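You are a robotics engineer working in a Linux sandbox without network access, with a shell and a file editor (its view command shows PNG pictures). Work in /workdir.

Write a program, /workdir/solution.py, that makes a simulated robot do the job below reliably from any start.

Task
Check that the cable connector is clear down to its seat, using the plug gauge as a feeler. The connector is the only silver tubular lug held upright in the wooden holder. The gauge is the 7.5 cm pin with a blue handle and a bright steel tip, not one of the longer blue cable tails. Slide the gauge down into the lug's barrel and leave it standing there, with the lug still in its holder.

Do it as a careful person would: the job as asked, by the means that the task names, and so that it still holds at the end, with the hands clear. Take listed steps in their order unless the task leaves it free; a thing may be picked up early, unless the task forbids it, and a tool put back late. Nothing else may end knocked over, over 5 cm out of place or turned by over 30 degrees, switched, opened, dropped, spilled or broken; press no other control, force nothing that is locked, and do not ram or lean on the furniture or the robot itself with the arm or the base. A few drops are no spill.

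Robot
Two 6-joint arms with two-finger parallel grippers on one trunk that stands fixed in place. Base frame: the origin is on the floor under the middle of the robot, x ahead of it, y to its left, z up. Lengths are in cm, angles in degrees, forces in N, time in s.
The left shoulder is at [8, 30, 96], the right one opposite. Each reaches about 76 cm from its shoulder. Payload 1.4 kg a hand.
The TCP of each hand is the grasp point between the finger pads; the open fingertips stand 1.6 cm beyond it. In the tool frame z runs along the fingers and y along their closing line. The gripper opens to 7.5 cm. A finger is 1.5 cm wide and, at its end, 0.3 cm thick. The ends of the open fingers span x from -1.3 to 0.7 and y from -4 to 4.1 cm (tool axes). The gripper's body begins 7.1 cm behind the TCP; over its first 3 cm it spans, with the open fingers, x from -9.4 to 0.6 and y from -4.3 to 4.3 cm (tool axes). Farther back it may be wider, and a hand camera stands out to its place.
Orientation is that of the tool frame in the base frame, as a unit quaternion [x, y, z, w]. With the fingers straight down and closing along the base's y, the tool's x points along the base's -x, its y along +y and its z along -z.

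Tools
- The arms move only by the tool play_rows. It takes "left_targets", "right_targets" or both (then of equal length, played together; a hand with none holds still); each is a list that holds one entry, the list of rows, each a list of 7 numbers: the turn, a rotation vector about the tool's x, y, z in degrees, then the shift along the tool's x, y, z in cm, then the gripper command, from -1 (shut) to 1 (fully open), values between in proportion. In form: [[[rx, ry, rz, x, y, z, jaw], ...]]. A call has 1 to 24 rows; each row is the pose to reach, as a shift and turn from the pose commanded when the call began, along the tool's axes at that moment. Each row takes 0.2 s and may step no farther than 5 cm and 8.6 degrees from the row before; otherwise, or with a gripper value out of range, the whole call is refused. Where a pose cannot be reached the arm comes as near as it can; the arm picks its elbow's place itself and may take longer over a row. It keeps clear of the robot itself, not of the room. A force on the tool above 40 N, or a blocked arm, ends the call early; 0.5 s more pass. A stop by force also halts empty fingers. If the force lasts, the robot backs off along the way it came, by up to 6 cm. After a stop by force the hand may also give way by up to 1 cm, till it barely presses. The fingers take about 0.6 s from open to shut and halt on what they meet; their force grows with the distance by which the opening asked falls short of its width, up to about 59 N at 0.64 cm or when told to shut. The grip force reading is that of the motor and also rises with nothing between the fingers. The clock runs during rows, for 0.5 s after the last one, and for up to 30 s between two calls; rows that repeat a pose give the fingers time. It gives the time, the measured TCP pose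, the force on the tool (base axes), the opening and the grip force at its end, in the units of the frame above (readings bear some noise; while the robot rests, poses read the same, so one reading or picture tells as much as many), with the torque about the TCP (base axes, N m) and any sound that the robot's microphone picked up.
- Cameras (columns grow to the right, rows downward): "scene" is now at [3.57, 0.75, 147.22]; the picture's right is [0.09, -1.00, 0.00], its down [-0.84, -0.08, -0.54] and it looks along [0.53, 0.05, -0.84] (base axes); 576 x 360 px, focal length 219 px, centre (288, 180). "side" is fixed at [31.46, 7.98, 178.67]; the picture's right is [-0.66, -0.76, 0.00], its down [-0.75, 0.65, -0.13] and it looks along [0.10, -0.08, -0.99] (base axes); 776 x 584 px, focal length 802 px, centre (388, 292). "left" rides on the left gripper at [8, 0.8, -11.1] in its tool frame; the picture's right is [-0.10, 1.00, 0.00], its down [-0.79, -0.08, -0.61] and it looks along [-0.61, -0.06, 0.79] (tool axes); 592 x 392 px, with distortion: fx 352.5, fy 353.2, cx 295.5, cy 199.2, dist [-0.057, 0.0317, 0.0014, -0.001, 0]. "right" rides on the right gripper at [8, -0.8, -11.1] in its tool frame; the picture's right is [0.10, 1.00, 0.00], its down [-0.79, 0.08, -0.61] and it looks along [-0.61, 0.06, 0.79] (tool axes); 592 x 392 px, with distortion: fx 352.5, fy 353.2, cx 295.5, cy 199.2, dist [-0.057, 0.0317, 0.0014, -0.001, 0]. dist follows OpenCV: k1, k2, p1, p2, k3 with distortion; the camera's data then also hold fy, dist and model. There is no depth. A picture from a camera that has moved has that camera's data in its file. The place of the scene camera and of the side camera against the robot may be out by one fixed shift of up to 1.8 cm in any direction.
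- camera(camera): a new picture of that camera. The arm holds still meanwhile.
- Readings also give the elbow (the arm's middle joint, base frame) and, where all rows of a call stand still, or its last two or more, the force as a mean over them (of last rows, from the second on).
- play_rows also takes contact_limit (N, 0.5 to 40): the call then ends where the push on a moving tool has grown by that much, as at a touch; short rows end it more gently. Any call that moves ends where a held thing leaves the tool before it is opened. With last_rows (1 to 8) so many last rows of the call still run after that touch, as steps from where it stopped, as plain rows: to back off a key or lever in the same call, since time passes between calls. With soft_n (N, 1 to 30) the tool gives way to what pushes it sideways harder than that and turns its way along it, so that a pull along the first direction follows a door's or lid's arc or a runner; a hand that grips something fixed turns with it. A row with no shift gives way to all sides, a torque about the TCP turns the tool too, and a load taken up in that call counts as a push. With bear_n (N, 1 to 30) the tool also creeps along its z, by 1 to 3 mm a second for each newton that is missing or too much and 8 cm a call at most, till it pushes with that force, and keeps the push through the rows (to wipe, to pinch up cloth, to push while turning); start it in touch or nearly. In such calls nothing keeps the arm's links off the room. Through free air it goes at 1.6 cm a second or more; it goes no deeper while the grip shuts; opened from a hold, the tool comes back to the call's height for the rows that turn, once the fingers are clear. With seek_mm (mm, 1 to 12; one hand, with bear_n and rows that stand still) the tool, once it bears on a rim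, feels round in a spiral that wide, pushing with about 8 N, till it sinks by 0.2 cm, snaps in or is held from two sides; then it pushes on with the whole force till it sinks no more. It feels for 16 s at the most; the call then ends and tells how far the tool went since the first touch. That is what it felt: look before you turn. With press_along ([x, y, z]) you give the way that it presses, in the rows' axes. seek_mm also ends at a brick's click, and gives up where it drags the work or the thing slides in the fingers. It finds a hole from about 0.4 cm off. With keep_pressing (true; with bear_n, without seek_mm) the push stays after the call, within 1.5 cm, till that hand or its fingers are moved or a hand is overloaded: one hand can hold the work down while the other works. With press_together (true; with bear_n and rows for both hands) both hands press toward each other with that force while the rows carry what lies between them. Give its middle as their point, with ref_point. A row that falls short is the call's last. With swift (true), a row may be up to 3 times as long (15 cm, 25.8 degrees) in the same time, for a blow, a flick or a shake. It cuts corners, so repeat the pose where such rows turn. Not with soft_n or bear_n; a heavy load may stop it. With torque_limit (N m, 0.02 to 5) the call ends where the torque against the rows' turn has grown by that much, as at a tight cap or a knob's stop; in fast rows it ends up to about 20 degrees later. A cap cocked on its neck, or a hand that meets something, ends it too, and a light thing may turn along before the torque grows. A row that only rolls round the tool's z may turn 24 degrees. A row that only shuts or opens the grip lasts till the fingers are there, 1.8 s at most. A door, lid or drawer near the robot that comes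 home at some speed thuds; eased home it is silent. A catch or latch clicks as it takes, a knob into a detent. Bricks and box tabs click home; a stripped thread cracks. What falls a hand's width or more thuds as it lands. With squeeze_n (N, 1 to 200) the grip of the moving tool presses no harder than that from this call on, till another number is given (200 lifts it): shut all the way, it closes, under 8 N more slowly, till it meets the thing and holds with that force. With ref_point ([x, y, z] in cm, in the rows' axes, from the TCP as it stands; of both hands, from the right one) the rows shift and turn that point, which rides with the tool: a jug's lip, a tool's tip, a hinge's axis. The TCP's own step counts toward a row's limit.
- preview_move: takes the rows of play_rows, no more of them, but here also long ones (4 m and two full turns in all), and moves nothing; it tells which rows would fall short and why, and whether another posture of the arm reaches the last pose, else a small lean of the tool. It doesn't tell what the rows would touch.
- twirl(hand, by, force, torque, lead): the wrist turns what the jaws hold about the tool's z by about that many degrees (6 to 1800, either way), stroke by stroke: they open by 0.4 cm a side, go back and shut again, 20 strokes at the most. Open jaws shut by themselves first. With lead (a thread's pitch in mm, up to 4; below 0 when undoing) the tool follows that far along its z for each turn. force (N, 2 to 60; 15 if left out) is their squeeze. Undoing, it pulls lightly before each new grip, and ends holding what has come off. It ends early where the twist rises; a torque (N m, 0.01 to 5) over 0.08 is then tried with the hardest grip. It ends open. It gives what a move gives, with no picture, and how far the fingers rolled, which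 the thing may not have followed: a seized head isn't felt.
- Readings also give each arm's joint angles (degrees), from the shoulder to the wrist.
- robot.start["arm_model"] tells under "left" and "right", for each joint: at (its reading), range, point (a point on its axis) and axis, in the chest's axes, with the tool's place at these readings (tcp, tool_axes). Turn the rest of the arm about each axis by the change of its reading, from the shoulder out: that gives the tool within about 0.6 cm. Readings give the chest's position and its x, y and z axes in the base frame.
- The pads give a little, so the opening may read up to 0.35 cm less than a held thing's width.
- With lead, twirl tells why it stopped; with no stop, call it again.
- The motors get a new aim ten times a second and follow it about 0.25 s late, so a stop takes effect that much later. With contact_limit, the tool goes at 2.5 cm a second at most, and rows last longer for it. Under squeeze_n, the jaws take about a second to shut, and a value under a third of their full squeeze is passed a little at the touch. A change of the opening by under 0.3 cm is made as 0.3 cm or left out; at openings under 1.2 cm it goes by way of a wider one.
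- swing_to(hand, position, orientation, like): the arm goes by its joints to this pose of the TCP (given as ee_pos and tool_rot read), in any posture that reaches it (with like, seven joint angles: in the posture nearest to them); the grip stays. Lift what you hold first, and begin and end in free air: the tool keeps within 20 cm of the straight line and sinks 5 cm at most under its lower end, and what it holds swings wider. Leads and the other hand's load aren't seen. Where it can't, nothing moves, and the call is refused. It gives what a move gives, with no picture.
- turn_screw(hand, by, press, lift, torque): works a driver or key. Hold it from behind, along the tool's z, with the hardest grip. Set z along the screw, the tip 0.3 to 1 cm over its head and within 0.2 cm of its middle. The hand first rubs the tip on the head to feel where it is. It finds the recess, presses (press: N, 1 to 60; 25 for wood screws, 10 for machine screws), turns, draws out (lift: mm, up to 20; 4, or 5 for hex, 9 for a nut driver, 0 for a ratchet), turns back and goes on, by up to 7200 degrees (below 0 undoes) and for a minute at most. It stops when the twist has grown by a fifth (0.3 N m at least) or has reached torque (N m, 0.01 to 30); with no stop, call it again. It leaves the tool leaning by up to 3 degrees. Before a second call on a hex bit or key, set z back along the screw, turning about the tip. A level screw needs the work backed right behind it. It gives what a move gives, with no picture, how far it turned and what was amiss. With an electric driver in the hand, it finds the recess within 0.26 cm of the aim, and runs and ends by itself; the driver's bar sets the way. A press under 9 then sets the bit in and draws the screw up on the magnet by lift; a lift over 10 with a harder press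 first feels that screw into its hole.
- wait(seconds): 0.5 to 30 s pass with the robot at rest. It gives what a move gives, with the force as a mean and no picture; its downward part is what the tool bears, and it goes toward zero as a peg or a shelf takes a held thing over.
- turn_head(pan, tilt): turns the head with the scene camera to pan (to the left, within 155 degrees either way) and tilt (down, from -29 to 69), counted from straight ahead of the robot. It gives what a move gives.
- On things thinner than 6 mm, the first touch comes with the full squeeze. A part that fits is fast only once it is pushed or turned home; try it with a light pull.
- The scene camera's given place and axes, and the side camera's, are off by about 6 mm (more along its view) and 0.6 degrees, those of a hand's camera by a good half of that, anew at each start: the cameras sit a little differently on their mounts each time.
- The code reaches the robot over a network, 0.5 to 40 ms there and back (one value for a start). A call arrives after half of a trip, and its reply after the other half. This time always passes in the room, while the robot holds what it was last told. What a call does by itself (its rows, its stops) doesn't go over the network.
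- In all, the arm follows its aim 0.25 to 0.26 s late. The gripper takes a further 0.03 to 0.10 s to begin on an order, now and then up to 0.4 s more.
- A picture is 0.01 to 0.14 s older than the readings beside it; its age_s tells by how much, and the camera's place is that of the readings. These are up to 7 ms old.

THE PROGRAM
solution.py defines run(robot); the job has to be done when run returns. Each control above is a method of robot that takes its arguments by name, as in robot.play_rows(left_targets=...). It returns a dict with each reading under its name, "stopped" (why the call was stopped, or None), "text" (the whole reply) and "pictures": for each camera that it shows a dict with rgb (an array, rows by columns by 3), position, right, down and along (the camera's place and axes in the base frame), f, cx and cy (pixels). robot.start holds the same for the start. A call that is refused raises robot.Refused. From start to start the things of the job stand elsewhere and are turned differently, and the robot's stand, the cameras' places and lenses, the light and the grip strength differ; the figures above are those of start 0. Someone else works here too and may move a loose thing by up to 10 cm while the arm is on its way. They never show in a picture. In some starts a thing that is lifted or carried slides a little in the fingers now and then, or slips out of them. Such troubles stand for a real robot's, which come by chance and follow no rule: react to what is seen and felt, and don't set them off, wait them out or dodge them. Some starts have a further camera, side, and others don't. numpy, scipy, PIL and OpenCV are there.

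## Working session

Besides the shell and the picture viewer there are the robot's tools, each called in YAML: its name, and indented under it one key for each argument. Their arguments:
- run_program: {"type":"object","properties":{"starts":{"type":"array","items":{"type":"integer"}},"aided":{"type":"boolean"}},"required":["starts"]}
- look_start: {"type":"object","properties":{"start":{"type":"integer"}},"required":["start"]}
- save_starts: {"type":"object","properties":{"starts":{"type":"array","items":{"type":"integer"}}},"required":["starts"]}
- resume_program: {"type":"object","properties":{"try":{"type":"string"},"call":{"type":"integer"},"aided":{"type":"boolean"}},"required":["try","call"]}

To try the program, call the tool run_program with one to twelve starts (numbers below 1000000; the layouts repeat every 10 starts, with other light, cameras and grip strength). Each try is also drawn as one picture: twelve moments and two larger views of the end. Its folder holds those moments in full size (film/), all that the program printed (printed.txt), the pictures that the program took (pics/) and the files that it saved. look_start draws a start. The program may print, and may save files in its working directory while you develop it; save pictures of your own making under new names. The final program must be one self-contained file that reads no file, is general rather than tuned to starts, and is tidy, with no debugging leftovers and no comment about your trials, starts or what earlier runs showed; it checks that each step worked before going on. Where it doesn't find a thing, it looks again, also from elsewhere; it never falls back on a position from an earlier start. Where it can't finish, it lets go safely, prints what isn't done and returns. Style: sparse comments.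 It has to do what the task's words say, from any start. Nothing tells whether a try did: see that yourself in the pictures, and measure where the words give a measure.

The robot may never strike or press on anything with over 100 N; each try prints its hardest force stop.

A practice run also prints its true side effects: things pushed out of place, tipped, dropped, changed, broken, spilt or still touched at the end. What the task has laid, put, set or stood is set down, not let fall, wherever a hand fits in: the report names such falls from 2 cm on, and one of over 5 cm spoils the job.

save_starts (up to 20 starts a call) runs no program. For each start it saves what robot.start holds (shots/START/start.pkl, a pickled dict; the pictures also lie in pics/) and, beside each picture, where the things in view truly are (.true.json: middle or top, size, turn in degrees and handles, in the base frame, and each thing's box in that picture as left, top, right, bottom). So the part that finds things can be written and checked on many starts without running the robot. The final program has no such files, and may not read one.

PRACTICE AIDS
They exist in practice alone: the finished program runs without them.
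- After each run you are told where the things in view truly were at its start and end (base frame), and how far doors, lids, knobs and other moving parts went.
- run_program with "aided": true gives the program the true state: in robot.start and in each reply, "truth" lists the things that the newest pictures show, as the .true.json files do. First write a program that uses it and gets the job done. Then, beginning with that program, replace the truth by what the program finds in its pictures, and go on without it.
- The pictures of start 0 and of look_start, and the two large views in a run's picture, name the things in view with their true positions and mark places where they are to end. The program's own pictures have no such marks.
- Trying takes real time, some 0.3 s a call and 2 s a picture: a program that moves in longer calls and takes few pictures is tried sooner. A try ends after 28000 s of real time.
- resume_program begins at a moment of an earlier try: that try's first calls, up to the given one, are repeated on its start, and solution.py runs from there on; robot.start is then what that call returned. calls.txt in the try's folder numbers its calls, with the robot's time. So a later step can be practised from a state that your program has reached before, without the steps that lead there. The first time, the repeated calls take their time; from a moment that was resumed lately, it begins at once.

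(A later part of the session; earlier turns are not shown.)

```bash
cd /workdir; cat src/a_geom.py src/b1_scene.py
```

```text
import cv2
import numpy as np
from scipy import ndimage
from scipy.sparse.csgraph import dijkstra
from scipy.spatial.transform import Rotation

HANDS = ("left", "right")
UP = np.array([0.0, 0.0, 1.0])
OPEN = 7.5
SAFE, HEADROOM = 2.2, 5.2
CAMERA, CAMERA_SLANT = np.array([8.0, 0.0, -11.1]), 37.7
BENCH_GUESS = 84.0

# The holder's frame lies on the bench under its middle, x toward the lug.
HOLDER = np.array([12.0, 5.0, 3.0])
CORNERS = HOLDER * [(x, y, z) for x in (-0.5, 0.5) for y in (-0.5, 0.5) for z in (0, 1)]
FOOT_HEIGHT, FOOT_INSET = 0.8, 0.1
RIM = np.array([3.0, 0.0, 7.7])
BARREL_RADIUS, BORE_RADIUS, BORE_DEPTH = 0.8, 0.5, 3.0
HANDLE_LENGTH, HANDLE_RADIUS, PIN_LENGTH, PIN_RADIUS = 3.9, 0.57, 3.6, 0.29
TIP = np.array([HANDLE_LENGTH / 2 + PIN_LENGTH, 0, 0])
GRIP_ON_GAUGE, GRIP_ON_TOOL = np.array([0.3, 0, 0]), np.array([0, 0, 1.1])
PICK_OPENING, RELEASE_OPENING = 3.0, 4.0
ATTEMPTS = 7
HOVER = 3.0
STAGING = (2.0, 5.0)
WOOD, BRIGHT, BLUE = np.eye(3)


# ---------------------------------------------------------------- geometry

def unit(v):
    return v / np.linalg.norm(v, axis=-1, keepdims=True)


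def wrap(degrees):
    return (degrees + 180) % 360 - 180


def heading(degrees):
    return np.array([np.cos(np.radians(degrees)), np.sin(np.radians(degrees)), 0.0])


def bearing(v):
    return np.degrees(np.arctan2(v[1], v[0]))


def turn(vector):
    return Rotation.from_rotvec(np.reshape(vector, (-1, 3)), degrees=True).as_matrix().reshape(np.shape(vector) + (3,))


def turn_of(matrix):
    return Rotation.from_matrix(matrix).as_rotvec(degrees=True)


def about(axis, degrees):
    return turn(np.multiply.outer(degrees, np.eye(3)["xyz".index(axis)]))


def pose(rotation=np.eye(3), position=(0, 0, 0)):
    rotation, position = np.asarray(rotation), np.asarray(position, float)
    T = np.zeros(np.broadcast_shapes(rotation.shape[:-2], position.shape[:-1]) + (4, 4))
    T[..., :3, :3], T[..., :3, 3], T[..., 3, 3] = rotation, position, 1
    return T


def place(T, points):
    return np.asarray(points) @ np.swapaxes(T[..., :3, :3], -1, -2) + (
        T[..., None, :3, 3] if T.ndim > 2 else T[:3, 3])


def shifted(T, by):
    return pose(position=by) @ T


def straight(A, B, count):
    s = np.linspace(0, 1, count + 1)[1:, None]
    return pose(turn(s * turn_of(B[:3, :3] @ A[:3, :3].T)) @ A[:3, :3], (1 - s) * A[:3, 3] + s * B[:3, 3])


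def grid(*values):
    return [a.ravel().astype(float) for a in np.meshgrid(*values, indexing="ij")]


def tool_axes(yaw, pitch):
    """Fingers swung from straight down toward the bearing yaw, the camera on the low side."""
    return about("z", yaw) @ about("y", -np.asarray(pitch, float)) @ np.diag([-1.0, 1.0, -1.0])


# ---------------------------------------------------------------- arm model

class Linkage:
    """Closed-form kinematics of one arm, and a cover of spheres for its links."""

    LEVEL = tool_axes(0, 90)
    UPPER_ARM = [(0, 0, z, 4.5) for z in (8, 14, 20, 26)]
    FOREARM = [(2, 0, 4, 5.5), (8, 0, 6, 4), (13, 0, 6, 3.6), (18, 0, 6, 3.6), (24.5, 1.5, 6, 4), (24.5, -1.5, 6, 4)]
    WRIST = [(3.5, 0, 3.5, 3.6), (7.4, 0, 7.5, 4.5)]
    HAND = [(-4.3, 0, z, 3.4) for z in (-11, -14.5, -18)] + [
        (x, y, -8.4, 1.7) for x in (-8.1, -4.3, -0.7) for y in (-3, 0, 3)] + [
        (0.5, 0.3, -13.4, 1), (3, 0.5, -13, 1), (5.5, 0.7, -12.6, 1), (8.7, 0.9, -12, 1.9)]
    FINGER = [(-0.1, 0.2, 1.0, 0.6), (-0.4, 0.3, -0.5, 1.0), (-0.9, 0.5, -2.6, 1.5),
              (-0.9, 1.0, -5.3, 1.9), (-4.0, 1.0, -5.3, 2.0), (-7.8, 1.0, -6.3, 1.7)]

    def __init__(self, model, chest):
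        keep = [0, 1, 3, 4, 5, 6]
        at, axes = np.array(model["at"])[keep], unit(np.array(model["axis"], float)[keep])
        points = np.array(model["point"])[keep] + chest
        T, senses = np.eye(4), []
        for i, angle in enumerate((0, 0, 90, 0, 90, 0)):
            rotation = turn(axes[i] * (angle - at[i]))
            senses.append(np.sign((T[:3, :3] @ axes[i]).sum()))
            step = pose(rotation, points[i] - rotation @ points[i])
            points[i] = place(T, points[i])
            T = T @ step
        centre = np.array([points[4, 0], points[0, 1], points[3, 2]])
        self.base = np.r_[points[0, :2], points[1, 2]]
        self.reach = points[1, 0] - points[0, 0]
        self.upper = points[2, 2] - points[1, 2]
        self.fore = (points[3] - points[2]) * [1, 0, 1]
        self.wrist = centre[0] - points[3, 0]
        self.tcp = place(T, np.array(model["tcp"]) + chest) - centre
        limits = (np.array(model["range"])[keep].T - [0, 0, 90, 0, 90, 0]) * senses
        self.low, self.high = limits.min(0), limits.max(0)

    def frames(self, q):
        a = np.moveaxis(np.asarray(q, float), -1, 0)
        upper = pose(about("z", a[0]), self.base) @ pose(about("y", a[1]), (self.reach, 0, 0))
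        fore = upper @ pose(about("y", a[2]), (0, 0, self.upper))
        wrist = fore @ pose(about("y", a[3]), self.fore)
        tool = wrist @ pose(about("z", a[4]) @ about("x", a[5]), (self.wrist, 0, 0)) @ pose(self.LEVEL, self.tcp)
        return upper, fore, wrist, tool

    def solve(self, T):
        """Joint angles for tool poses, and how far inside their ranges they are (below 0: unreachable)."""
        R = T[..., :3, :3] @ self.LEVEL.T
        w = T[..., :3, 3] - R @ self.tcp - self.base
        yaw = np.degrees(np.arctan2(w[..., 1], w[..., 0]))
        M = about("z", -yaw) @ R
        pitch = np.arctan2(-M[..., 2, 0], M[..., 0, 0])
        r = np.hypot(w[..., 0], w[..., 1]) - self.reach - self.wrist * np.cos(pitch)
        z = w[..., 2] + self.wrist * np.sin(pitch)
        fore = np.linalg.norm(self.fore)
        cosine = (r * r + z * z - self.upper ** 2 - fore ** 2) / (2 * self.upper * fore)
        bend = np.arccos(np.clip(cosine, -1, 1))
        shoulder = np.arctan2(r, z) - np.arctan2(fore * np.sin(bend), self.upper + fore * np.cos(bend))
        elbow = bend - np.arctan2(self.fore[0], self.fore[2])
        q = wrap(np.degrees(np.stack([
            np.radians(yaw), shoulder, elbow, pitch - shoulder - elbow,
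            np.arcsin(np.clip(M[..., 1, 0], -1, 1)), np.arctan2(-M[..., 1, 2], M[..., 1, 1])], -1)))
        margin = np.minimum(q - self.low, self.high - q).min(-1)
        return q, np.minimum(margin, (np.degrees(bend) - 12) / 2)

    def spheres(self, q, opening, extra=()):
        fingers = [(x, side * (y + opening / 2), z, r) for x, y, z, r in self.FINGER for side in (1, -1)]
        parts = [np.array(p, float) for p in (self.UPPER_ARM, self.FOREARM, self.WRIST,
                                              self.HAND + fingers + list(extra))]
        centres = [place(F, p[:, :3]) for F, p in zip(self.frames(q), parts)]
        return np.concatenate(centres, -2), np.concatenate([p[:, 3] for p in parts])


# ---------------------------------------------------------------- pictures

class View:
    def __init__(self, picture):
        rgb = picture["rgb"].astype(np.float32) + 4
        smooth = cv2.GaussianBlur(rgb, (0, 0), 0.8)
        red, green, blue = np.moveaxis(smooth / smooth.sum(-1, keepdims=True), -1, 0)
        self.rgb = cv2.GaussianBlur(rgb, (0, 0), 0.6)
        self.light = smooth.mean(-1)
        self.warm, self.blue = red - green, blue - np.maximum(red, green)
        self.red, self.green = red + blue - 2 * green, green - (red + blue) / 2
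        r, g, b = np.moveaxis(self.rgb, -1, 0)
        self.layers = np.stack([r - g, (r + g + b) / 4, np.clip(400 * (b - (r + g) / 2) / (r + g + b + 30), 0, 80)], -1)
        axes = np.column_stack([picture["right"], picture["down"], picture["along"]])
        self.pose = pose(Rotation.from_matrix(axes).as_matrix(), picture["position"])
        self.focal = np.array([picture["f"], picture.get("fy", picture["f"])])
        self.centre = np.array([picture["cx"], picture["cy"]])
        self.dist = np.array(picture.get("dist", np.zeros(5)), float)
        self.size = np.array(self.rgb.shape[1::-1])

    def bend(self, n):
        k1, k2, p1, p2, k3 = self.dist
        x, y = n[..., 0], n[..., 1]
        r = np.minimum(x * x + y * y, 1.5)
        return n * (r * (k1 + r * (k2 + r * k3)))[..., None] + np.stack(
            [2 * p1 * x * y + p2 * (r + 2 * x * x), p1 * (r + 2 * y * y) + 2 * p2 * x * y], -1)

    def project(self, points, camera=None):
        camera = self.pose if camera is None else camera
        local = (np.asarray(points) - camera[:3, 3]) @ camera[:3, :3]
        n = local[..., :2] / np.maximum(local[..., 2:], 0.5)
        return (n + self.bend(n)) * self.focal + self.centre

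    def rays(self, pixels):
        n = bent = (np.asarray(pixels, float) - self.centre) / self.focal
        for _ in range(5):
            n = bent - self.bend(n)
        return unit(np.concatenate([n, np.ones_like(n[..., :1])], -1)) @ self.pose[:3, :3].T

    def on_level(self, pixels, z):
        rays = self.rays(pixels)
        return self.pose[:3, 3] + rays * (z - self.pose[2, 3]) / np.minimum(rays[..., 2:], -0.02)

    def shows(self, pixels, border=0):
        return np.all((pixels >= border) & (pixels <= self.size - 1 - border), -1)


def sample(image, pixels):
    flat = np.asarray(pixels, np.float32).reshape(-1, 2)[:, ::-1].T
    layers = [ndimage.map_coordinates(layer, flat, order=1, mode="nearest")
              for layer in np.moveaxis(np.atleast_3d(image), -1, 0)]
    return np.stack(layers, -1).reshape(np.shape(pixels)[:-1] + image.shape[2:])


def blobs(mask, least):
    labels, _ = ndimage.label(mask, np.ones((3, 3)))
    found = [np.column_stack(index[::-1]) for index in ndimage.value_indices(labels, ignore_value=0).values()]
    return sorted((b for b in found if len(b) >= least), key=len, reverse=True)


def footprint(points):
    """Middle, bearing, length and width of the rectangle with the same moments."""
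    spread, axes = np.linalg.eigh(np.cov(points[:, :2].T))
    return points.mean(0), bearing(axes[:, 1]), *np.sqrt(12 * np.abs(spread[::-1]))

NOTES=[]  #D
def note(*a): NOTES.append(' '.join(str(round(float(x),2)) if isinstance(x,(float,np.floating)) else str(x) for x in a))  #D


def within_reach(point):
    return 25 < point[0] < 85 and abs(point[1]) < 60


def spot_holder(view, bench):
    found = []
    for level in (0.015, 0.035):
        for blob in blobs(ndimage.binary_opening(view.warm > level), 80):
            points = view.on_level(blob, bench + 1.8)
            middle, yaw, length, width = footprint(points)
            misfit = abs(length - 13.2) / 2.5 + abs(width - 7) / 2.5
            if within_reach(middle) and misfit < 1.6 and np.median(sample(view.warm, blob)) < 0.2:
                (_, _), (a, b), angle = cv2.minAreaRect(points[:, :2].astype(np.float32))
                found.append((misfit, pose(about("z", angle + 90 * (a < b)), (*middle[:2], bench))))
    return min(found, key=lambda f: f[0])[1] if found else None


def spot_handles(view, bench):
    """Blue things on the bench that may be the gauge's handle, the likeliest first."""
    found = []
    for blob in blobs(view.blue > 0.09, 8):
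        strength = sample(view.blue, blob)
        core = blob[strength > max(0.09, 0.5 * strength.max())]
        if len(core) < 6 or strength.max() < 0.12:
            continue
        middle, _, length, width = footprint(view.on_level(core, bench + 0.6))
        if within_reach(middle) and 1.5 < length < 7.5 and width < 2.5:
            found.append((abs(length - HANDLE_LENGTH), middle))
    return [middle for _, middle in sorted(found, key=lambda f: f[0])]


class BenchMap:
    """The bare part of the bench top, and the bearing of its depth direction."""

    def __init__(self, view, bench):
        x, y = np.meshgrid(np.arange(25, 90, 0.5), np.arange(-60, 60, 0.5), indexing="ij")
        self.cells = np.stack([x, y, np.full_like(x, bench)], -1)
        pixels = view.project(self.cells)
        top = (np.abs(sample(view.green, pixels) - 0.044) < 0.036) & (sample(view.warm, pixels) < 0)
        top &= view.shows(pixels)
        if top.sum() < 2000:
            raise Trouble("the bench top is not in view")
        light = sample(view.light, pixels)
        top &= np.abs(np.log(light / np.median(light[top]))) < 0.45
        for speck in blobs(~top, 1):
            top[speck[:, 1], speck[:, 0]] = len(speck) < 25
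        self.bare = ndimage.binary_opening(top, iterations=2)
        edge = x[self.bare.argmax(0), 0][60:180]
        self.yaw = -np.degrees(np.arctan(np.median(edge[60:] - edge[:60]) / 30))

    def spots(self, room_needed, vacated, holder):
        """Places with that much bare bench around them, and how much they have."""
        on_bench = np.cumsum(self.bare, 0) > 0
        bare = self.bare | (on_bench & (np.linalg.norm((self.cells - vacated)[..., :2], axis=-1) < 5))
        bare &= np.any(np.abs(place(np.linalg.inv(holder), self.cells)) > HOLDER / 2 + 1, axis=-1)
        room = ndimage.distance_transform_edt(np.pad(bare, 1))[1:-1, 1:-1] / 2
        keep = np.zeros_like(bare)
        keep[::3, ::6] = True
        keep &= room > room_needed
        return self.cells[keep], room[keep]


def spot_crimper(view, bench, yaw):
    """The crimper's frame lies under the red handle of its valve."""
    body = np.zeros(view.warm.shape, np.float32)
    for blob in blobs(ndimage.binary_opening(view.warm > 0.11), 30):
        middle = view.on_level(blob.mean(0), bench + 9)
        body[blob[:, 1], blob[:, 0]] = middle[0] < 105 and abs(middle[1]) < 50
    score = np.where(cv2.blur(body, (41, 41)) > 0.12, view.red, 0)
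    if score.max() < 0.25:
        return None
    handle = max(blobs(score > 0.7 * score.max(), 1), key=lambda b: sample(score, b).sum())
    return pose(about("z", yaw), (*view.on_level(handle.mean(0), bench + 9.4)[:2], bench))
```

```bash
cd /workdir; cat src/b2_fit.py
```

```text
def peak(values):
    """Where along the last axis the values are largest, to a fraction of a step, and how large."""
    k = values[..., 1:-1].argmax(-1)[..., None] + 1
    a, b, c = (np.take_along_axis(values, k + i, -1)[..., 0] for i in (-1, 0, 1))
    return k[..., 0] + np.clip((c - a) / np.maximum(4 * b - 2 * a - 2 * c, 1e-6), -0.5, 0.5), b


def robust_fit(misfit, weight, spread, scale):
    """Least squares that shrugs off outliers; the unknowns are expected within spread of zero."""
    x = np.zeros(len(spread))
    stiffness = 1 / np.square(spread)
    for _ in range(4):
        r = misfit(x)
        J = np.column_stack([(misfit(x + 0.01 * e) - r) / 0.01 for e in np.eye(len(x))])
        w = weight / (1 + (r / scale) ** 2) ** 2 / scale ** 2
        x = x - np.linalg.solve(J.T @ (w[:, None] * J) + np.diag(stiffness), J.T @ (w * r) + stiffness * x)
    return x


class Outline:
    """Points on lines of a model, and where a picture shows these lines to be."""

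    def __init__(self, view, camera, points, along, outward):
        self.view, self.camera, self.points = view, camera, points
        self.found = view.project(points, camera)
        normals = unit(view.project(points + 0.1 * along, camera) - self.found) @ [[0, 1], [-1, 0]]
        self.scale = (normals * (view.project(points + 0.1 * outward, camera) - self.found)).sum(1) / 0.1
        self.normals = normals * np.sign(self.scale)[:, None]
        self.weight = 1.0 * view.shows(self.found, 3)

    def across(self, image, steps):
        return sample(image, self.found[:, None] + steps[:, None] * self.normals[:, None])

    def seek_edges(self, colour, reach):
        """Each point goes to where the colour falls off most steeply."""
        steps = np.arange(-reach - 1.5, reach + 1.6, 0.5)
        profile = (self.across(self.view.layers, steps) * np.reshape(colour, (-1, 1, 3))).sum(-1)
        at, drop = peak(profile[:, :-4] - profile[:, 4:])
        self.found += self.normals * (at / 2 - reach - 0.5)[:, None]
        self.weight *= np.clip(drop / max(np.median(drop), 5), 0, 1) ** 2
        return self

    def seek_rod(self, radius):
        """The points go together to the middle between two long edges, whatever the colours there."""
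        count = len(self.points)
        profile = np.log(self.across(self.view.rgb, np.arange(-16.75, 16.76, 0.25)) + 15)
        change = ndimage.uniform_filter1d(profile[:, 6:] - profile[:, :-6], 5, axis=0)
        strength = np.sqrt(np.linalg.norm(change, axis=-1))
        first, last = grid(np.arange(-2.5, 2.6, 0.25), np.arange(-7, 7.1, 0.25))
        offsets = np.linspace(first, last, count, axis=1)
        half = radius * np.abs(self.scale)
        left, right, *beside = (sample(strength, np.stack(np.broadcast_arrays(4 * (offsets + d + 16), np.arange(count)), -1))
                                for d in (-half, half, -half - 2, half + 2))
        score = (left + right + np.minimum(left, right) - 0.6 * sum(beside)).mean(1)
        self.found += self.normals * offsets[score.argmax(), :, None]
        return self

    def misfit(self, motion):
        return ((self.view.project(place(motion, self.points), self.camera) - self.found) * self.normals).sum(1)


def motion_of(x):
    return pose(turn(x[:3]), x[3:])


def holder_edges(view, camera, reach):
    half, middle = HOLDER / 2, HOLDER[2] / 2 * UP
    eye, rows = camera[:3, 3] - middle, []
    for i in range(3):
        j, k = [axis for axis in range(3) if axis != i]
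        for a, b in ((1, 1), (1, -1), (-1, 1), (-1, -1)):
            faces = int(a * eye[j] > half[j]) + int(b * eye[k] > half[k])
            if faces == 1 or (faces == 2 and i != 2):
                for s in np.arange(0.3 - half[i], half[i] - 0.25, 0.3):
                    p = np.zeros(3)
                    p[[i, j, k]] = s, a * half[j], b * half[k]
                    if p[2] + half[2] < FOOT_HEIGHT:
                        p[:2] = np.clip(p[:2], FOOT_INSET - half[:2], half[:2] - FOOT_INSET)
                    rows.append((p + middle, np.eye(3)[i], *((p, WOOD) if faces == 1 else (-UP, BRIGHT))))
    *lines, colours = map(np.array, zip(*rows))
    return Outline(view, camera, *lines).seek_edges(colours, reach)


def refine_on_holder(view, camera):
    first = camera
    for reach in (12, 9, 6, 4, 3, 2, 2):
        edges = holder_edges(view, camera, reach)
        step = motion_of(robust_fit(lambda x: edges.misfit(motion_of(x)), edges.weight / 4,
                                    (2, 2, 2, 1, 1, 1), max(reach / 3, 0.6)))
        camera = np.linalg.inv(step) @ camera
    plausible = np.linalg.norm(turn_of(camera[:3, :3] @ first[:3, :3].T)) < 14
    return camera, np.mean(edges.weight * (np.abs(edges.misfit(step)) < 1)) * plausible


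def matches(view, likeness, outline, middle, search, rim):
    """Where the middle of a shape may be, so that it is filled and a rim around it is not; the best first."""
    hull = cv2.convexHull(np.float32(outline))[:, 0]
    inside = cv2.fillConvexPoly(np.zeros((301, 301), np.float32), np.int32(np.round(hull - middle) + 150), 1)
    around = cv2.dilate(inside, np.ones((2 * rim + 1,) * 2)) - inside
    score = cv2.filter2D(np.clip(likeness, 0, 1), -1, inside / max(inside.sum(), 1) - around / max(around.sum(), 1),
                         borderType=cv2.BORDER_CONSTANT)
    pixels = np.stack(np.meshgrid(*map(np.arange, view.size)), -1)
    tops = (score == ndimage.maximum_filter(score, 25)) & (score > 0.25)
    tops &= np.linalg.norm(pixels - middle, axis=-1) < search
    return pixels[tops][np.argsort(-score[tops])[:3]]


def fit_holder(view, holder, search=130):
    """The camera's pose in the holder's frame, from the block's edges; None if it is not seen."""
    guess = np.linalg.inv(holder) @ view.pose
    middle = view.project(CORNERS.mean(0), guess)
    fits = []
    for pixel in matches(view, view.warm / 0.04, view.project(CORNERS, guess), middle, search, 10):
        seen, expected = view.rays([pixel, middle]) @ holder[:3, :3]
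        camera = pose(turn(np.degrees(np.cross(seen, expected))) @ guess[:3, :3], guess[:3, 3])
        fits.append(refine_on_holder(view, camera))
    camera, support = max(fits, key=lambda f: f[1], default=(None, 0))
    note('    holder support',round(support,2))  #D
    return camera if support > 0.4 else None


def ring(radius, count=16):
    return radius * np.array([heading(a) for a in np.arange(count) * 360 / count])


def find_mouth(view, camera, rim):
    """The pixel of a dark bore in a bright ring near the point rim, and its contrast."""
    offsets = np.column_stack(grid(np.arange(-6, 6.1, 0.25), np.arange(-6, 6.1, 0.25)))
    wall, bore = (np.log(sample(view.light, view.project(rim + ring(r), camera) + offsets[:, None]))
                  for r in (0.66, 0.25))
    contrast = wall.mean(1) - 0.5 * wall.std(1) - bore.mean(1)
    return view.project(rim, camera) + offsets[contrast.argmax()], contrast.max()


def handle_edges(view, camera, reach):
    """The camera is given in the gauge's frame: x toward the tip, the origin in the middle of the handle."""
    eye, axis, half = camera[:3, 3], np.eye(3)[0], HANDLE_LENGTH / 2
    side = unit(np.cross(axis, eye))
    rows = [(s * axis + way * HANDLE_RADIUS * side, axis, way * side)
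            for s in np.arange(0.3 - half, half - 0.25, 0.17) for way in (1, -1)]
    for way in (1, -1):
        bulge = np.cross(side, axis) * (-1 if way * eye[0] > half else 1)
        for a in np.radians((-50, -43, -36, 36, 43, 50)):
            rows.append((way * half * axis + HANDLE_RADIUS * (np.sin(a) * side + np.cos(a) * bulge),
                         np.cos(a) * side - np.sin(a) * bulge, way * axis))
    return Outline(view, camera, *map(np.array, zip(*rows))).seek_edges(BLUE, reach)


def pin_middle(view, camera, length):
    axis = np.eye(3)[0]
    points = np.outer(HANDLE_LENGTH / 2 + np.arange(0.4, length - 0.2, 0.1), axis)
    return Outline(view, camera, points, axis, unit(np.cross(axis, camera[:3, 3]))).seek_rod(PIN_RADIUS)


def fit_gauge(sights, gauge, reaches=(12, 9, 6, 4, 3, 3), tilt=4.0, pin=0.0):
    """The gauge's frame that suits all sights (view, camera pose), and how much of the handle each one shows.

    The blue bleeds outward, and the handle's six sides make its width vary: each sight has a slack for that."""
    for reach in reaches:
        local = [(view, np.linalg.inv(gauge) @ camera) for view, camera in sights]
        handles = [handle_edges(*sight, reach) for sight in local]
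        pins = [pin_middle(*sight, pin) for sight in local if pin > 1.5]
        on_side = np.abs(handles[0].points[:, 0]) < HANDLE_LENGTH / 2 - 0.01

        def misfit(x):
            motion = motion_of(x[:6])
            return np.concatenate([h.misfit(motion) + 0.6 + slack * on_side for h, slack in zip(handles, x[6:])]
                                  + [p.misfit(motion) for p in pins])

        weight = np.concatenate([h.weight for h in handles] + [2 * p.weight for p in pins])
        x = robust_fit(misfit, weight, [1e-3, tilt, 4] + [1] * (3 + len(sights)), max(reach / 2.5, 1))
        gauge = gauge @ motion_of(x[:6])
    agreeing = weight * (np.abs(misfit(x)) < 1.5)
    return gauge, agreeing[:len(sights) * len(on_side)].reshape(len(sights), -1).mean(1)


def stripe(view, gauge, way):
    """How strongly a thin rod that runs on from one end of the handle stands out from the bench."""
    s, c = np.meshgrid(HANDLE_LENGTH / 2 + np.arange(0.7, 2.5, 0.1), np.arange(-1.3, 1.31, 0.1), indexing="ij")
    colours = np.log(sample(view.rgb, view.project(place(gauge, np.stack([way * s, c, 0 * s], -1)))))
    sides = [np.abs(colours[:, 9:-9] - flank).mean(-1) for flank in (colours[:, :-18], colours[:, 18:])]
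    return np.median(np.minimum(*sides).max(1))


def find_gauge(view, bench, near, within):
    """The frame of the gauge that lies on the bench: a short blue handle with a pin at one end only."""
    found = []
    for blob in blobs(view.blue > 0.09, 60):
        strength = sample(view.blue, blob)
        core = blob[strength > 0.5 * np.percentile(strength, 80)]
        middle, yaw, length, width = footprint(view.on_level(core, bench + HANDLE_RADIUS))
        if np.linalg.norm((middle - near)[:2]) > within or not 2.5 < length < 9:
            continue
        gauge, (support,) = fit_gauge([(view, view.pose)], pose(about("z", yaw), middle), tilt=0.01)
        ends = [stripe(view, gauge, way) for way in (1, -1)]
        ranges = [np.linalg.norm(p - view.pose[:3, 3]) for p in (gauge[:3, 3], middle)]
        note('    blob',middle,round(length,2),round(width,2),np.array(ends),round(support,2),np.array(ranges),gauge[:3,3])  #D
        if support > 0.6 and 0.77 < ranges[0] / ranges[1] < 1.25 and max(ends) > max(0.12, 1.5 * min(ends)):
            found.append((support, gauge @ pose(about("z", 180 * np.argmax(ends)))))
    return max(found, key=lambda f: f[0])[1] if found else None


def triangulate(sights, pixels, near):
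    A, b = 1e-4 * np.eye(3), 1e-4 * near
    for (view, camera), pixel in zip(sights, pixels):
        ray = camera[:3, :3] @ view.pose[:3, :3].T @ view.rays(pixel)
        across = np.eye(3) - np.outer(ray, ray)
        A, b = A + across, b + across @ camera[:3, 3]
    return np.linalg.solve(A, b)


def track_gauge(sights, guess, search=50):
    """The frame of a gauge that is expected near guess and may be partly hidden; None if it is not seen."""
    ends = np.concatenate([ring(HANDLE_RADIUS) + s * HANDLE_LENGTH * UP for s in (-0.5, 0.5)])
    outline, middle, pixels = place(guess, ends[:, ::-1]), guess[:3, 3], []
    for view, camera in sights:
        found = matches(view, view.blue / 0.12, view.project(outline, camera), view.project(middle, camera), search, 5)
        if not len(found):
            return None
        pixels.append(found[0])
    gauge, support = fit_gauge(sights, pose(guess[:3, :3], triangulate(sights, pixels, middle)))
    note('    track',support)  #D
    if support.min() < 0.3:
        return None
    bare = place(gauge, TIP)[2] - RIM[2] + PIN_LENGTH - 0.3
    return fit_gauge(sights, gauge, (3, 3), pin=min(bare, PIN_LENGTH))[0]
```

```bash
cd /workdir; cat src/c_motion.py src/d_plan.py
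```

```text
# ---------------------------------------------------------------- motion

class Trouble(Exception):
    """A step did not work out; it may be tried again."""


class BadGrasp(Trouble):
    """The gauge has to be laid down and taken anew."""


class Room:
    """What the arms have to keep clear of."""

    CRIMPER = [((-1, -9.5, 0), (18, 28.5, 2.6)), ((3, -8.5, 0), (18, 27, 13)), ((-1, -1, 0), (3, 1, 11.3))]
    LEVER = ((16.6, -7, 14.5), (-8.2, -7, 26.9), 1.6)

    def __init__(self):
        self.bench = BENCH_GUESS
        self.holder = self.crimper = None

    def clearance(self, centres, radii, with_lug):
        boxes = [(pose(), (-20, -45, 0), (15, 45, 88))]
        rods = [((0, 0, 0), (0, 0, 160), 5)]
        if self.crimper is not None:
            boxes += [(self.crimper, low, high) for low, high in self.CRIMPER]
            rods.append((*place(self.crimper, self.LEVER[:2]), self.LEVER[2]))
        if self.holder is not None:
            boxes.append((self.holder, HOLDER * [-0.5, -0.5, 0], HOLDER * [0.5, 0.5, 1]))
        if self.holder is not None and with_lug:
            rods.append((*place(self.holder, [RIM - 5 * UP, RIM - 0.6 * UP]), 0.9))
        gaps = []
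        for T, low, high in boxes:
            local = place(np.linalg.inv(T), centres)
            gaps.append(np.linalg.norm(local - np.clip(local, low, high), axis=-1))
        for a, b, radius in rods:
            along, offset = np.subtract(b, a), centres - a
            s = np.clip(offset @ along / (along @ along), 0, 1)
            gaps.append(np.linalg.norm(offset - s[..., None] * along, axis=-1) - radius)
        return (np.min(gaps, 0) - radii).min(-1)


def sphere_gap(a, b):
    gaps = np.linalg.norm(a[0][..., :, None, :] - b[0][..., None, :, :], axis=-1)
    return (gaps - a[1][:, None] - b[1]).min((-1, -2))


class Arm:
    def __init__(self, robot, name, readings, room):
        self.robot, self.name, self.readings, self.room = robot, name, readings, room
        self.linkage = Linkage(readings["arm_model"][name], np.array(readings["chest position"]))
        self.aim = self.pose
        self.opening = OPEN
        self.grasp = None  # the tool in the frame of the gauge, while it is held
        self.other = None

    @property
    def pose(self):
        rotation = Rotation.from_quat(self.readings[self.name + "_tool_rot"]).as_matrix()
        return pose(rotation, self.readings[self.name + "_ee_pos"])

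    @property
    def holding(self):
        return self.grasp is not None and 0.75 < self.readings[self.name + "_grip_width"] < 1.4

    def spheres(self, T, opening=None, loaded=True):
        load = []
        if loaded and self.grasp is not None:
            load = [(*place(np.linalg.inv(self.grasp), (s, 0, 0)), 0.7) for s in (-1.4, 2, 3.5, 5)]
        return self.linkage.spheres(self.linkage.solve(T)[0], self.opening if opening is None else opening, load)

    def rate(self, T, opening=None, headroom=0.0, alone=False, at_lug=False):
        """Joint margin and clearance of tool poses; the fingers are to stay headroom over the bench."""
        centres, radii = self.spheres(T, opening, not at_lug)
        n, tips = len(Linkage.UPPER_ARM), radii < 1.6
        over = centres[..., 2] - radii - self.room.bench
        gaps = [self.room.clearance(centres, radii, not at_lug), over[..., ~tips].min(-1),
                sphere_gap((centres[..., :n, :], radii[:n]), (centres[..., 12:, :], radii[12:]))]
        if headroom:
            gaps.append(over.min(-1) - headroom + SAFE)
        if not alone:
            gaps.append(sphere_gap((centres, radii), self.other.spheres(self.other.pose)))
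        return self.linkage.solve(T)[1], np.min(gaps, 0)

    def play(self, poses):
        for start in range(0, len(poses), 24):
            part = poses[start:start + 24]
            steps = np.linalg.inv(self.aim) @ part
            jaw = np.full((len(part), 1), 2 * self.opening / OPEN - 1)
            rows = np.hstack([turn_of(steps[:, :3, :3]), steps[:, :3, 3], jaw])
            reply = self.robot.play_rows(**{self.name + "_targets": [rows.tolist()]})
            self.readings.update(reply)
            self.aim = self.pose if reply["stopped"] else part[-1]
            if reply["stopped"]:
                raise Trouble(f"the {self.name} arm was stopped: {reply['stopped']}")
            if self.grasp is not None and not self.holding:
                raise Trouble("the gauge has left the fingers")

    @staticmethod
    def rows_between(A, B, pace):
        distance = np.linalg.norm(B[:3, 3] - A[:3, 3])
        angle = np.linalg.norm(turn_of(B[:3, :3] @ A[:3, :3].T))
        return straight(A, B, int(max(distance / pace, angle / min(7.5, 3 * pace)) + 1))

    def line(self, T, pace=1.0):
        self.play(self.rows_between(self.aim, T, pace))

    def grip(self, opening):
        self.opening = opening
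        self.play(np.array([self.aim] * 3))

    def draw_back(self, by):
        self.line(pose(self.aim[:3, :3], self.pose[:3, 3] + by))

    def settle(self, goal, within, tries, focus=(0, 0, 0)):
        """Moves the aim by what the measured pose lacks at the tool's point focus: the joints sag and stick."""
        for _ in range(tries):
            now = self.pose
            off, twist = place(goal, focus) - place(now, focus), turn_of(goal[:3, :3] @ now[:3, :3].T)
            off[2] *= abs(off[2]) > 0.3
            twist *= np.linalg.norm(twist) > 1.3
            if np.linalg.norm(off) < within and not twist.any():
                return
            if np.linalg.norm(self.aim[:3, 3] - now[:3, 3]) > 2.5:
                raise Trouble(f"the {self.name} hand is held up")
            pivot = place(self.aim, focus)
            self.line(pose(turn(twist), pivot + off) @ shifted(self.aim, -pivot))
            note('      settle',place(self.pose,focus)-place(goal,focus),turn_of(goal[:3,:3]@self.pose[:3,:3].T))  #D

    def sink(self, onto, farthest, focus=(0, 0, 0)):
        """Lowers the point focus along the plumb line through onto, till it stalls; tells whether it did."""
        heights = [self.pose[2, 3]]
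        while heights[0] - heights[-1] < farthest:
            lead = heights[-1] - self.aim[2, 3]
            if len(heights) > 3 and (lead > 1.8 or (lead > 0.85 and heights[-4] - heights[-1] < 0.3)):
                return True
            drift = np.clip(0.6 * (onto - place(self.pose, focus)), -0.15, 0.15)
            free = len(heights) < 3 or heights[-3] - heights[-1] > 0.15 or lead < 0.3
            self.line(shifted(self.aim, (*drift[:2] * free, -0.33)))
            heights.append(self.pose[2, 3])
            note('      sink',place(self.pose,focus)-onto,self.aim[:3,3]-self.pose[:3,3],self.readings[self.name+'_force'])  #D
        return False

    def route(self, goal, widening):
        """Straight moves through free air; from a tight start or goal the clearance has to grow by widening."""
        rng = np.random.default_rng(0)
        ends = np.array([self.aim, goal])
        margins, gaps = self.rate(ends, headroom=HEADROOM)
        qa, qb = self.linkage.solve(ends)[0]
        s = rng.uniform(0, 1, (400, 1))
        spread = rng.uniform(0, 1, (400, 1)) * [14, 16, 16, 20, 20, 25]
        vias = self.linkage.frames((1 - s) * qa + s * qb + rng.normal(size=(400, 6)) * spread)[3]
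        backed = [shifted(T, d * np.array(way)) for T in ends for d in (3, 7)
                  for way in (UP, -T[:3, 2], (-1, 0, 0), UP - T[:3, 2], UP - (1, 0, 0))]
        nodes = np.concatenate([backed, vias])

        def spare(poses):
            margin, gap = self.rate(poses, headroom=HEADROOM)
            away = np.linalg.norm(poses[:, None, :3, 3] - ends[:, :3, 3], axis=-1)
            return (margin - np.minimum(1.5, (margins + widening * away).min(1)) + 0.5,
                    gap - np.minimum(SAFE, (gaps + widening * away).min(1)) + 0.3)

        margin, gap = spare(nodes)
        nodes = np.concatenate([ends, nodes[(margin > 1.5) & (gap > 0.6)][:80]])
        q, p = self.linkage.solve(nodes)[0], nodes[:, :3, 3]
        cost = np.linalg.norm(p[:, None] - p, axis=-1) + np.abs(q[:, None] - q).max(-1) / 4 + 3
        if self.grasp is not None:
            stray = np.maximum(p[:, 2] - p[:2, 2].max(), 0) + np.maximum(p[:2, 0].min() - p[:, 0], 0)
            cost += 3 * (stray[:, None] + stray)
        checked = {}

        def free(i, j):
            if (i, j) not in checked:
                path = self.rows_between(nodes[i], nodes[j], 1.2)
                joints = np.vstack([q[i], self.linkage.solve(path)[0]])
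                checked[i, j] = np.min(spare(path)) > 0 and np.abs(np.diff(joints, axis=0)).max() < 15
            return checked[i, j]

        for _ in range(300):
            total, before = dijkstra(cost, indices=0, return_predecessors=True)
            if np.isinf(total[1]):
                break
            chain = [1]
            while chain[0] != 0:
                chain.insert(0, before[chain[0]])
            blocked = [(i, j) for i, j in zip(chain, chain[1:]) if not free(i, j)]
            if not blocked:
                return list(nodes[chain])
            for i, j in blocked:
                cost[i, j] = cost[j, i] = 0
        note('    no route',self.name,widening,margins,gaps)  #D
        return None

    def travel(self, goal, opening=None):
        wanted = self.opening if opening is None else opening
        self.opening = max(self.opening, wanted)
        chain = self.route(goal, 0.35) or self.route(goal, 0.12) or self.route(goal, 0.03)
        self.opening = wanted
        if not chain:
            raise Trouble(f"there is no free way for the {self.name} arm")
        pace = 3.0 if self.grasp is None else 2.0
        self.play(np.concatenate([self.rows_between(a, b, pace) for a, b in zip(chain, chain[1:])]))

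    def park_pose(self):
        side = 1 if self.name == "left" else -1
        return pose(tool_axes(20 * side, 35), (30, 40 * side, self.room.bench + 18))

    def park(self):
        if self.grasp is None and np.linalg.norm(self.aim - self.park_pose()) > 0.5:
            self.travel(self.park_pose())

    def look(self):
        return View(self.robot.camera(camera=self.name)["pictures"][self.name])


# ---------------------------------------------------------------- planning

def comfort(margin, gap):
    """One figure for how well a pose suits an arm; below 1 it is tight."""
    return np.minimum(np.minimum(margin / 3, gap / 1.8), 3)


def looking_at(target, azimuth, dip, distance, off_axis):
    """Tool poses from which the hand camera sees target along the given bearing and dip."""
    R = tool_axes(azimuth, 90 - CAMERA_SLANT + off_axis - dip)
    sight = (about("z", azimuth) @ about("y", dip))[..., 0]
    return pose(R, target - sight * distance[..., None] - R @ CAMERA)


def framing(tools, points):
    """By how many degrees the points keep inside the hand camera's picture and clear of the open fingers."""
    local = place(np.linalg.inv(tools @ pose(about("y", -CAMERA_SLANT), CAMERA)), points)
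    down, aside = np.degrees(np.arctan2([local[..., 0], np.abs(local[..., 1])], local[..., 2]))
    return np.min([29 - down, down + 19, 39 - aside, np.maximum(down - 9, 14.5 - aside)], axis=(0, -1))


def plan_looks(arm, points, dip_wanted):
    """Up to two poses, with their merit, from which the hand camera shows the points."""
    target = points.mean(0)
    outward = bearing(target - arm.linkage.base)
    azimuth, dip, distance, off_axis = grid(outward + np.arange(-45, 46, 15), (28, 36, 45, 55), (25, 28, 32), (13, 17))
    tools = looking_at(target, azimuth, dip, distance, off_axis)
    ease = comfort(*arm.rate(tools, OPEN, headroom=7, alone=True))
    merit = (1.5 * np.minimum(ease, 2.2) + np.minimum(framing(tools, points), 5) / 3
             - np.abs(dip - dip_wanted) / 12 - distance / 8 - np.abs(azimuth - outward) / 60)
    looks = []
    while len(looks) < 2 and np.any(ease > 1):
        k = np.argmax(merit - 100 * (ease <= 1))
        looks.append((merit[k], tools[k]))
        ease[np.abs(azimuth - azimuth[k]) < 25] = 0
    return looks


def grasps(flips, pitches, rolls):
    """Tool poses in the gauge's frame, and how awkward they are."""
    flip, pitch, roll = grid(flips, pitches, rolls)
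    R = about("x", roll) @ tool_axes(180 - flip, pitch)
    return pose(R, GRIP_ON_GAUGE - R @ GRIP_ON_TOOL), np.abs(roll) / 8 + np.abs(pitch - pitches[0]) / 14


# For the insertion the tip points to the camera's side and a little ahead: a nearly level hand then holds it upright.
FINAL_GRASPS = grasps([0], (-16, -13, -19), (0, -4, 4, -8, 8))
ANY_GRASPS = grasps((0, 180), (10, -20, -10, 0, 20, 30, 40, 48), (0, -5, 5, -10, 10, -15, 15))


def at_bench(arm, tools):
    """Comfort of tool poses that take or leave the gauge, with the way down to them."""
    poses = np.array([shifted(tools, height * UP) for height in (0, HOVER + 1)])
    return comfort(*arm.rate(poses, PICK_OPENING, alone=True)).min(0)


def best_grasp(arm, gauge, options):
    tools, awkward = options
    ease = at_bench(arm, gauge @ tools)
    k = np.argmax(np.where(ease < 1, ease - 10, ease - awkward))
    return tools[k], ease[k]


def plan_set_down(arm, inserter, spots, rooms):
    """A pose for the lying gauge, with the arm's grasp there, from which the inserter can take it well."""
    index, yaw = grid(np.arange(len(spots)), np.arange(0, 360, 15))
    index, axes = index.astype(int), about("z", yaw)
    gauges = pose(axes, spots[index] + HANDLE_RADIUS * UP - axes[..., 0] * PIN_LENGTH / 2)
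    tools, awkward = (a[[0, 3, 4]] for a in FINAL_GRASPS)
    reachable = inserter.linkage.solve(gauges[:, None] @ tools)[1].max(1) > 3
    gauges, index = gauges[reachable], index[reachable]
    if not len(gauges):
        return None
    rolls = np.array([0, -10, 10, -20, 20])
    leaving = pose(about("x", rolls)) @ arm.grasp
    taking = (at_bench(inserter, gauges[:, None] @ tools) - awkward / 3).max(1)
    giving = at_bench(arm, gauges[:, None] @ leaving) - np.abs(rolls) / 30
    ease = np.minimum(taking, giving.max(1))
    way = np.linalg.norm(spots[index] - arm.pose[:3, 3], axis=-1)
    k = np.argmax(ease + taking / 3 + np.minimum(rooms[index], 8) / 3 - way / 40 - 10 * (ease <= 0.7))
    note('   set down',gauges[k,:3,3],bearing(gauges[k,:3,0]),taking[k],giving[k],rooms[index[k]],len(gauges))  #D
    return (gauges[k], leaving[giving[k].argmax()]) if ease[k] > 0.7 else None


def upright(rim, facing, height, short=0.0):
    """The gauge's frame with its tip height over the rim, or short of that; the hand points along facing."""
    R = about("z", facing + 180) @ about("y", 90)
    return pose(R, rim + np.multiply.outer(height + TIP[0], UP) + np.asarray(short)[..., None] * R[..., 2])


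def plan_insertion(arm, grasp):
    """Merit, the best bearing for the hand at the lug, and two poses from which the other hand watches."""
    holder, watcher = arm.room.holder, arm.other
    rim = place(holder, RIM)
    facings = np.arange(-130, 131, 10.0)
    tools = upright(rim, facings[:, None], *np.transpose([STAGING, (1.2, 0), (-BORE_DEPTH, 0)])) @ grasp
    ease = comfort(*arm.rate(tools, 2.0, alone=True, at_lug=True)).min(1)
    azimuth, dip, distance, off_axis = grid(np.arange(-120, 121, 10), (20, 26, 32), (26, 29, 32), (1, 4))
    posts = looking_at(rim, azimuth, dip, distance, off_axis)
    margin, gap = watcher.rate(posts, OPEN, headroom=HEADROOM, alone=True)
    framed = framing(posts, place(holder, [*CORNERS, RIM + 9 * UP]))
    usable = (comfort(margin, gap) > 1) & (framed > 0)
    azimuth, dip, distance, posts, margin, gap, framed = (
        a[usable] for a in (azimuth, dip, distance, posts, margin, gap, framed))
    centres, radii = watcher.spheres(posts, OPEN)
    apart = np.abs(azimuth[:, None] - azimuth)
    best = (-np.inf, None, None)
    for k in np.flatnonzero((ease > 0.7) & usable.any()):
        between = sphere_gap((centres[:, None], radii), arm.spheres(tools[k], RELEASE_OPENING)).min(1)
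        fit = comfort(margin, np.minimum(gap, between))
        hidden = np.abs(wrap(azimuth - facings[k])) < 70
        merit = (np.minimum(fit, 2.2) + np.minimum(framed, 6) / 4 - (distance - 26) / 12 - np.abs(dip - 26) / 25
                 - 20 * ((fit < 1) | hidden))
        pairs = (merit[:, None] + merit) / 2 + np.minimum(apart, 70) / 30 - 10 * (apart < 35)
        i, j = np.unravel_index(pairs.argmax(), pairs.shape)
        score = 3 * ease[k] + pairs[i, j]
        if pairs[i, j] > 0 and score > best[0]:
            best = (score, facings[k], posts[[i, j]])
            said=(facings[k],ease[k],azimuth[[i,j]],dip[[i,j]],distance[[i,j]],fit[[i,j]],framed[[i,j]])  #D
    note('   insertion',arm.name,best[0],*(said if best[1] is not None else ()))  #D
    return best
```

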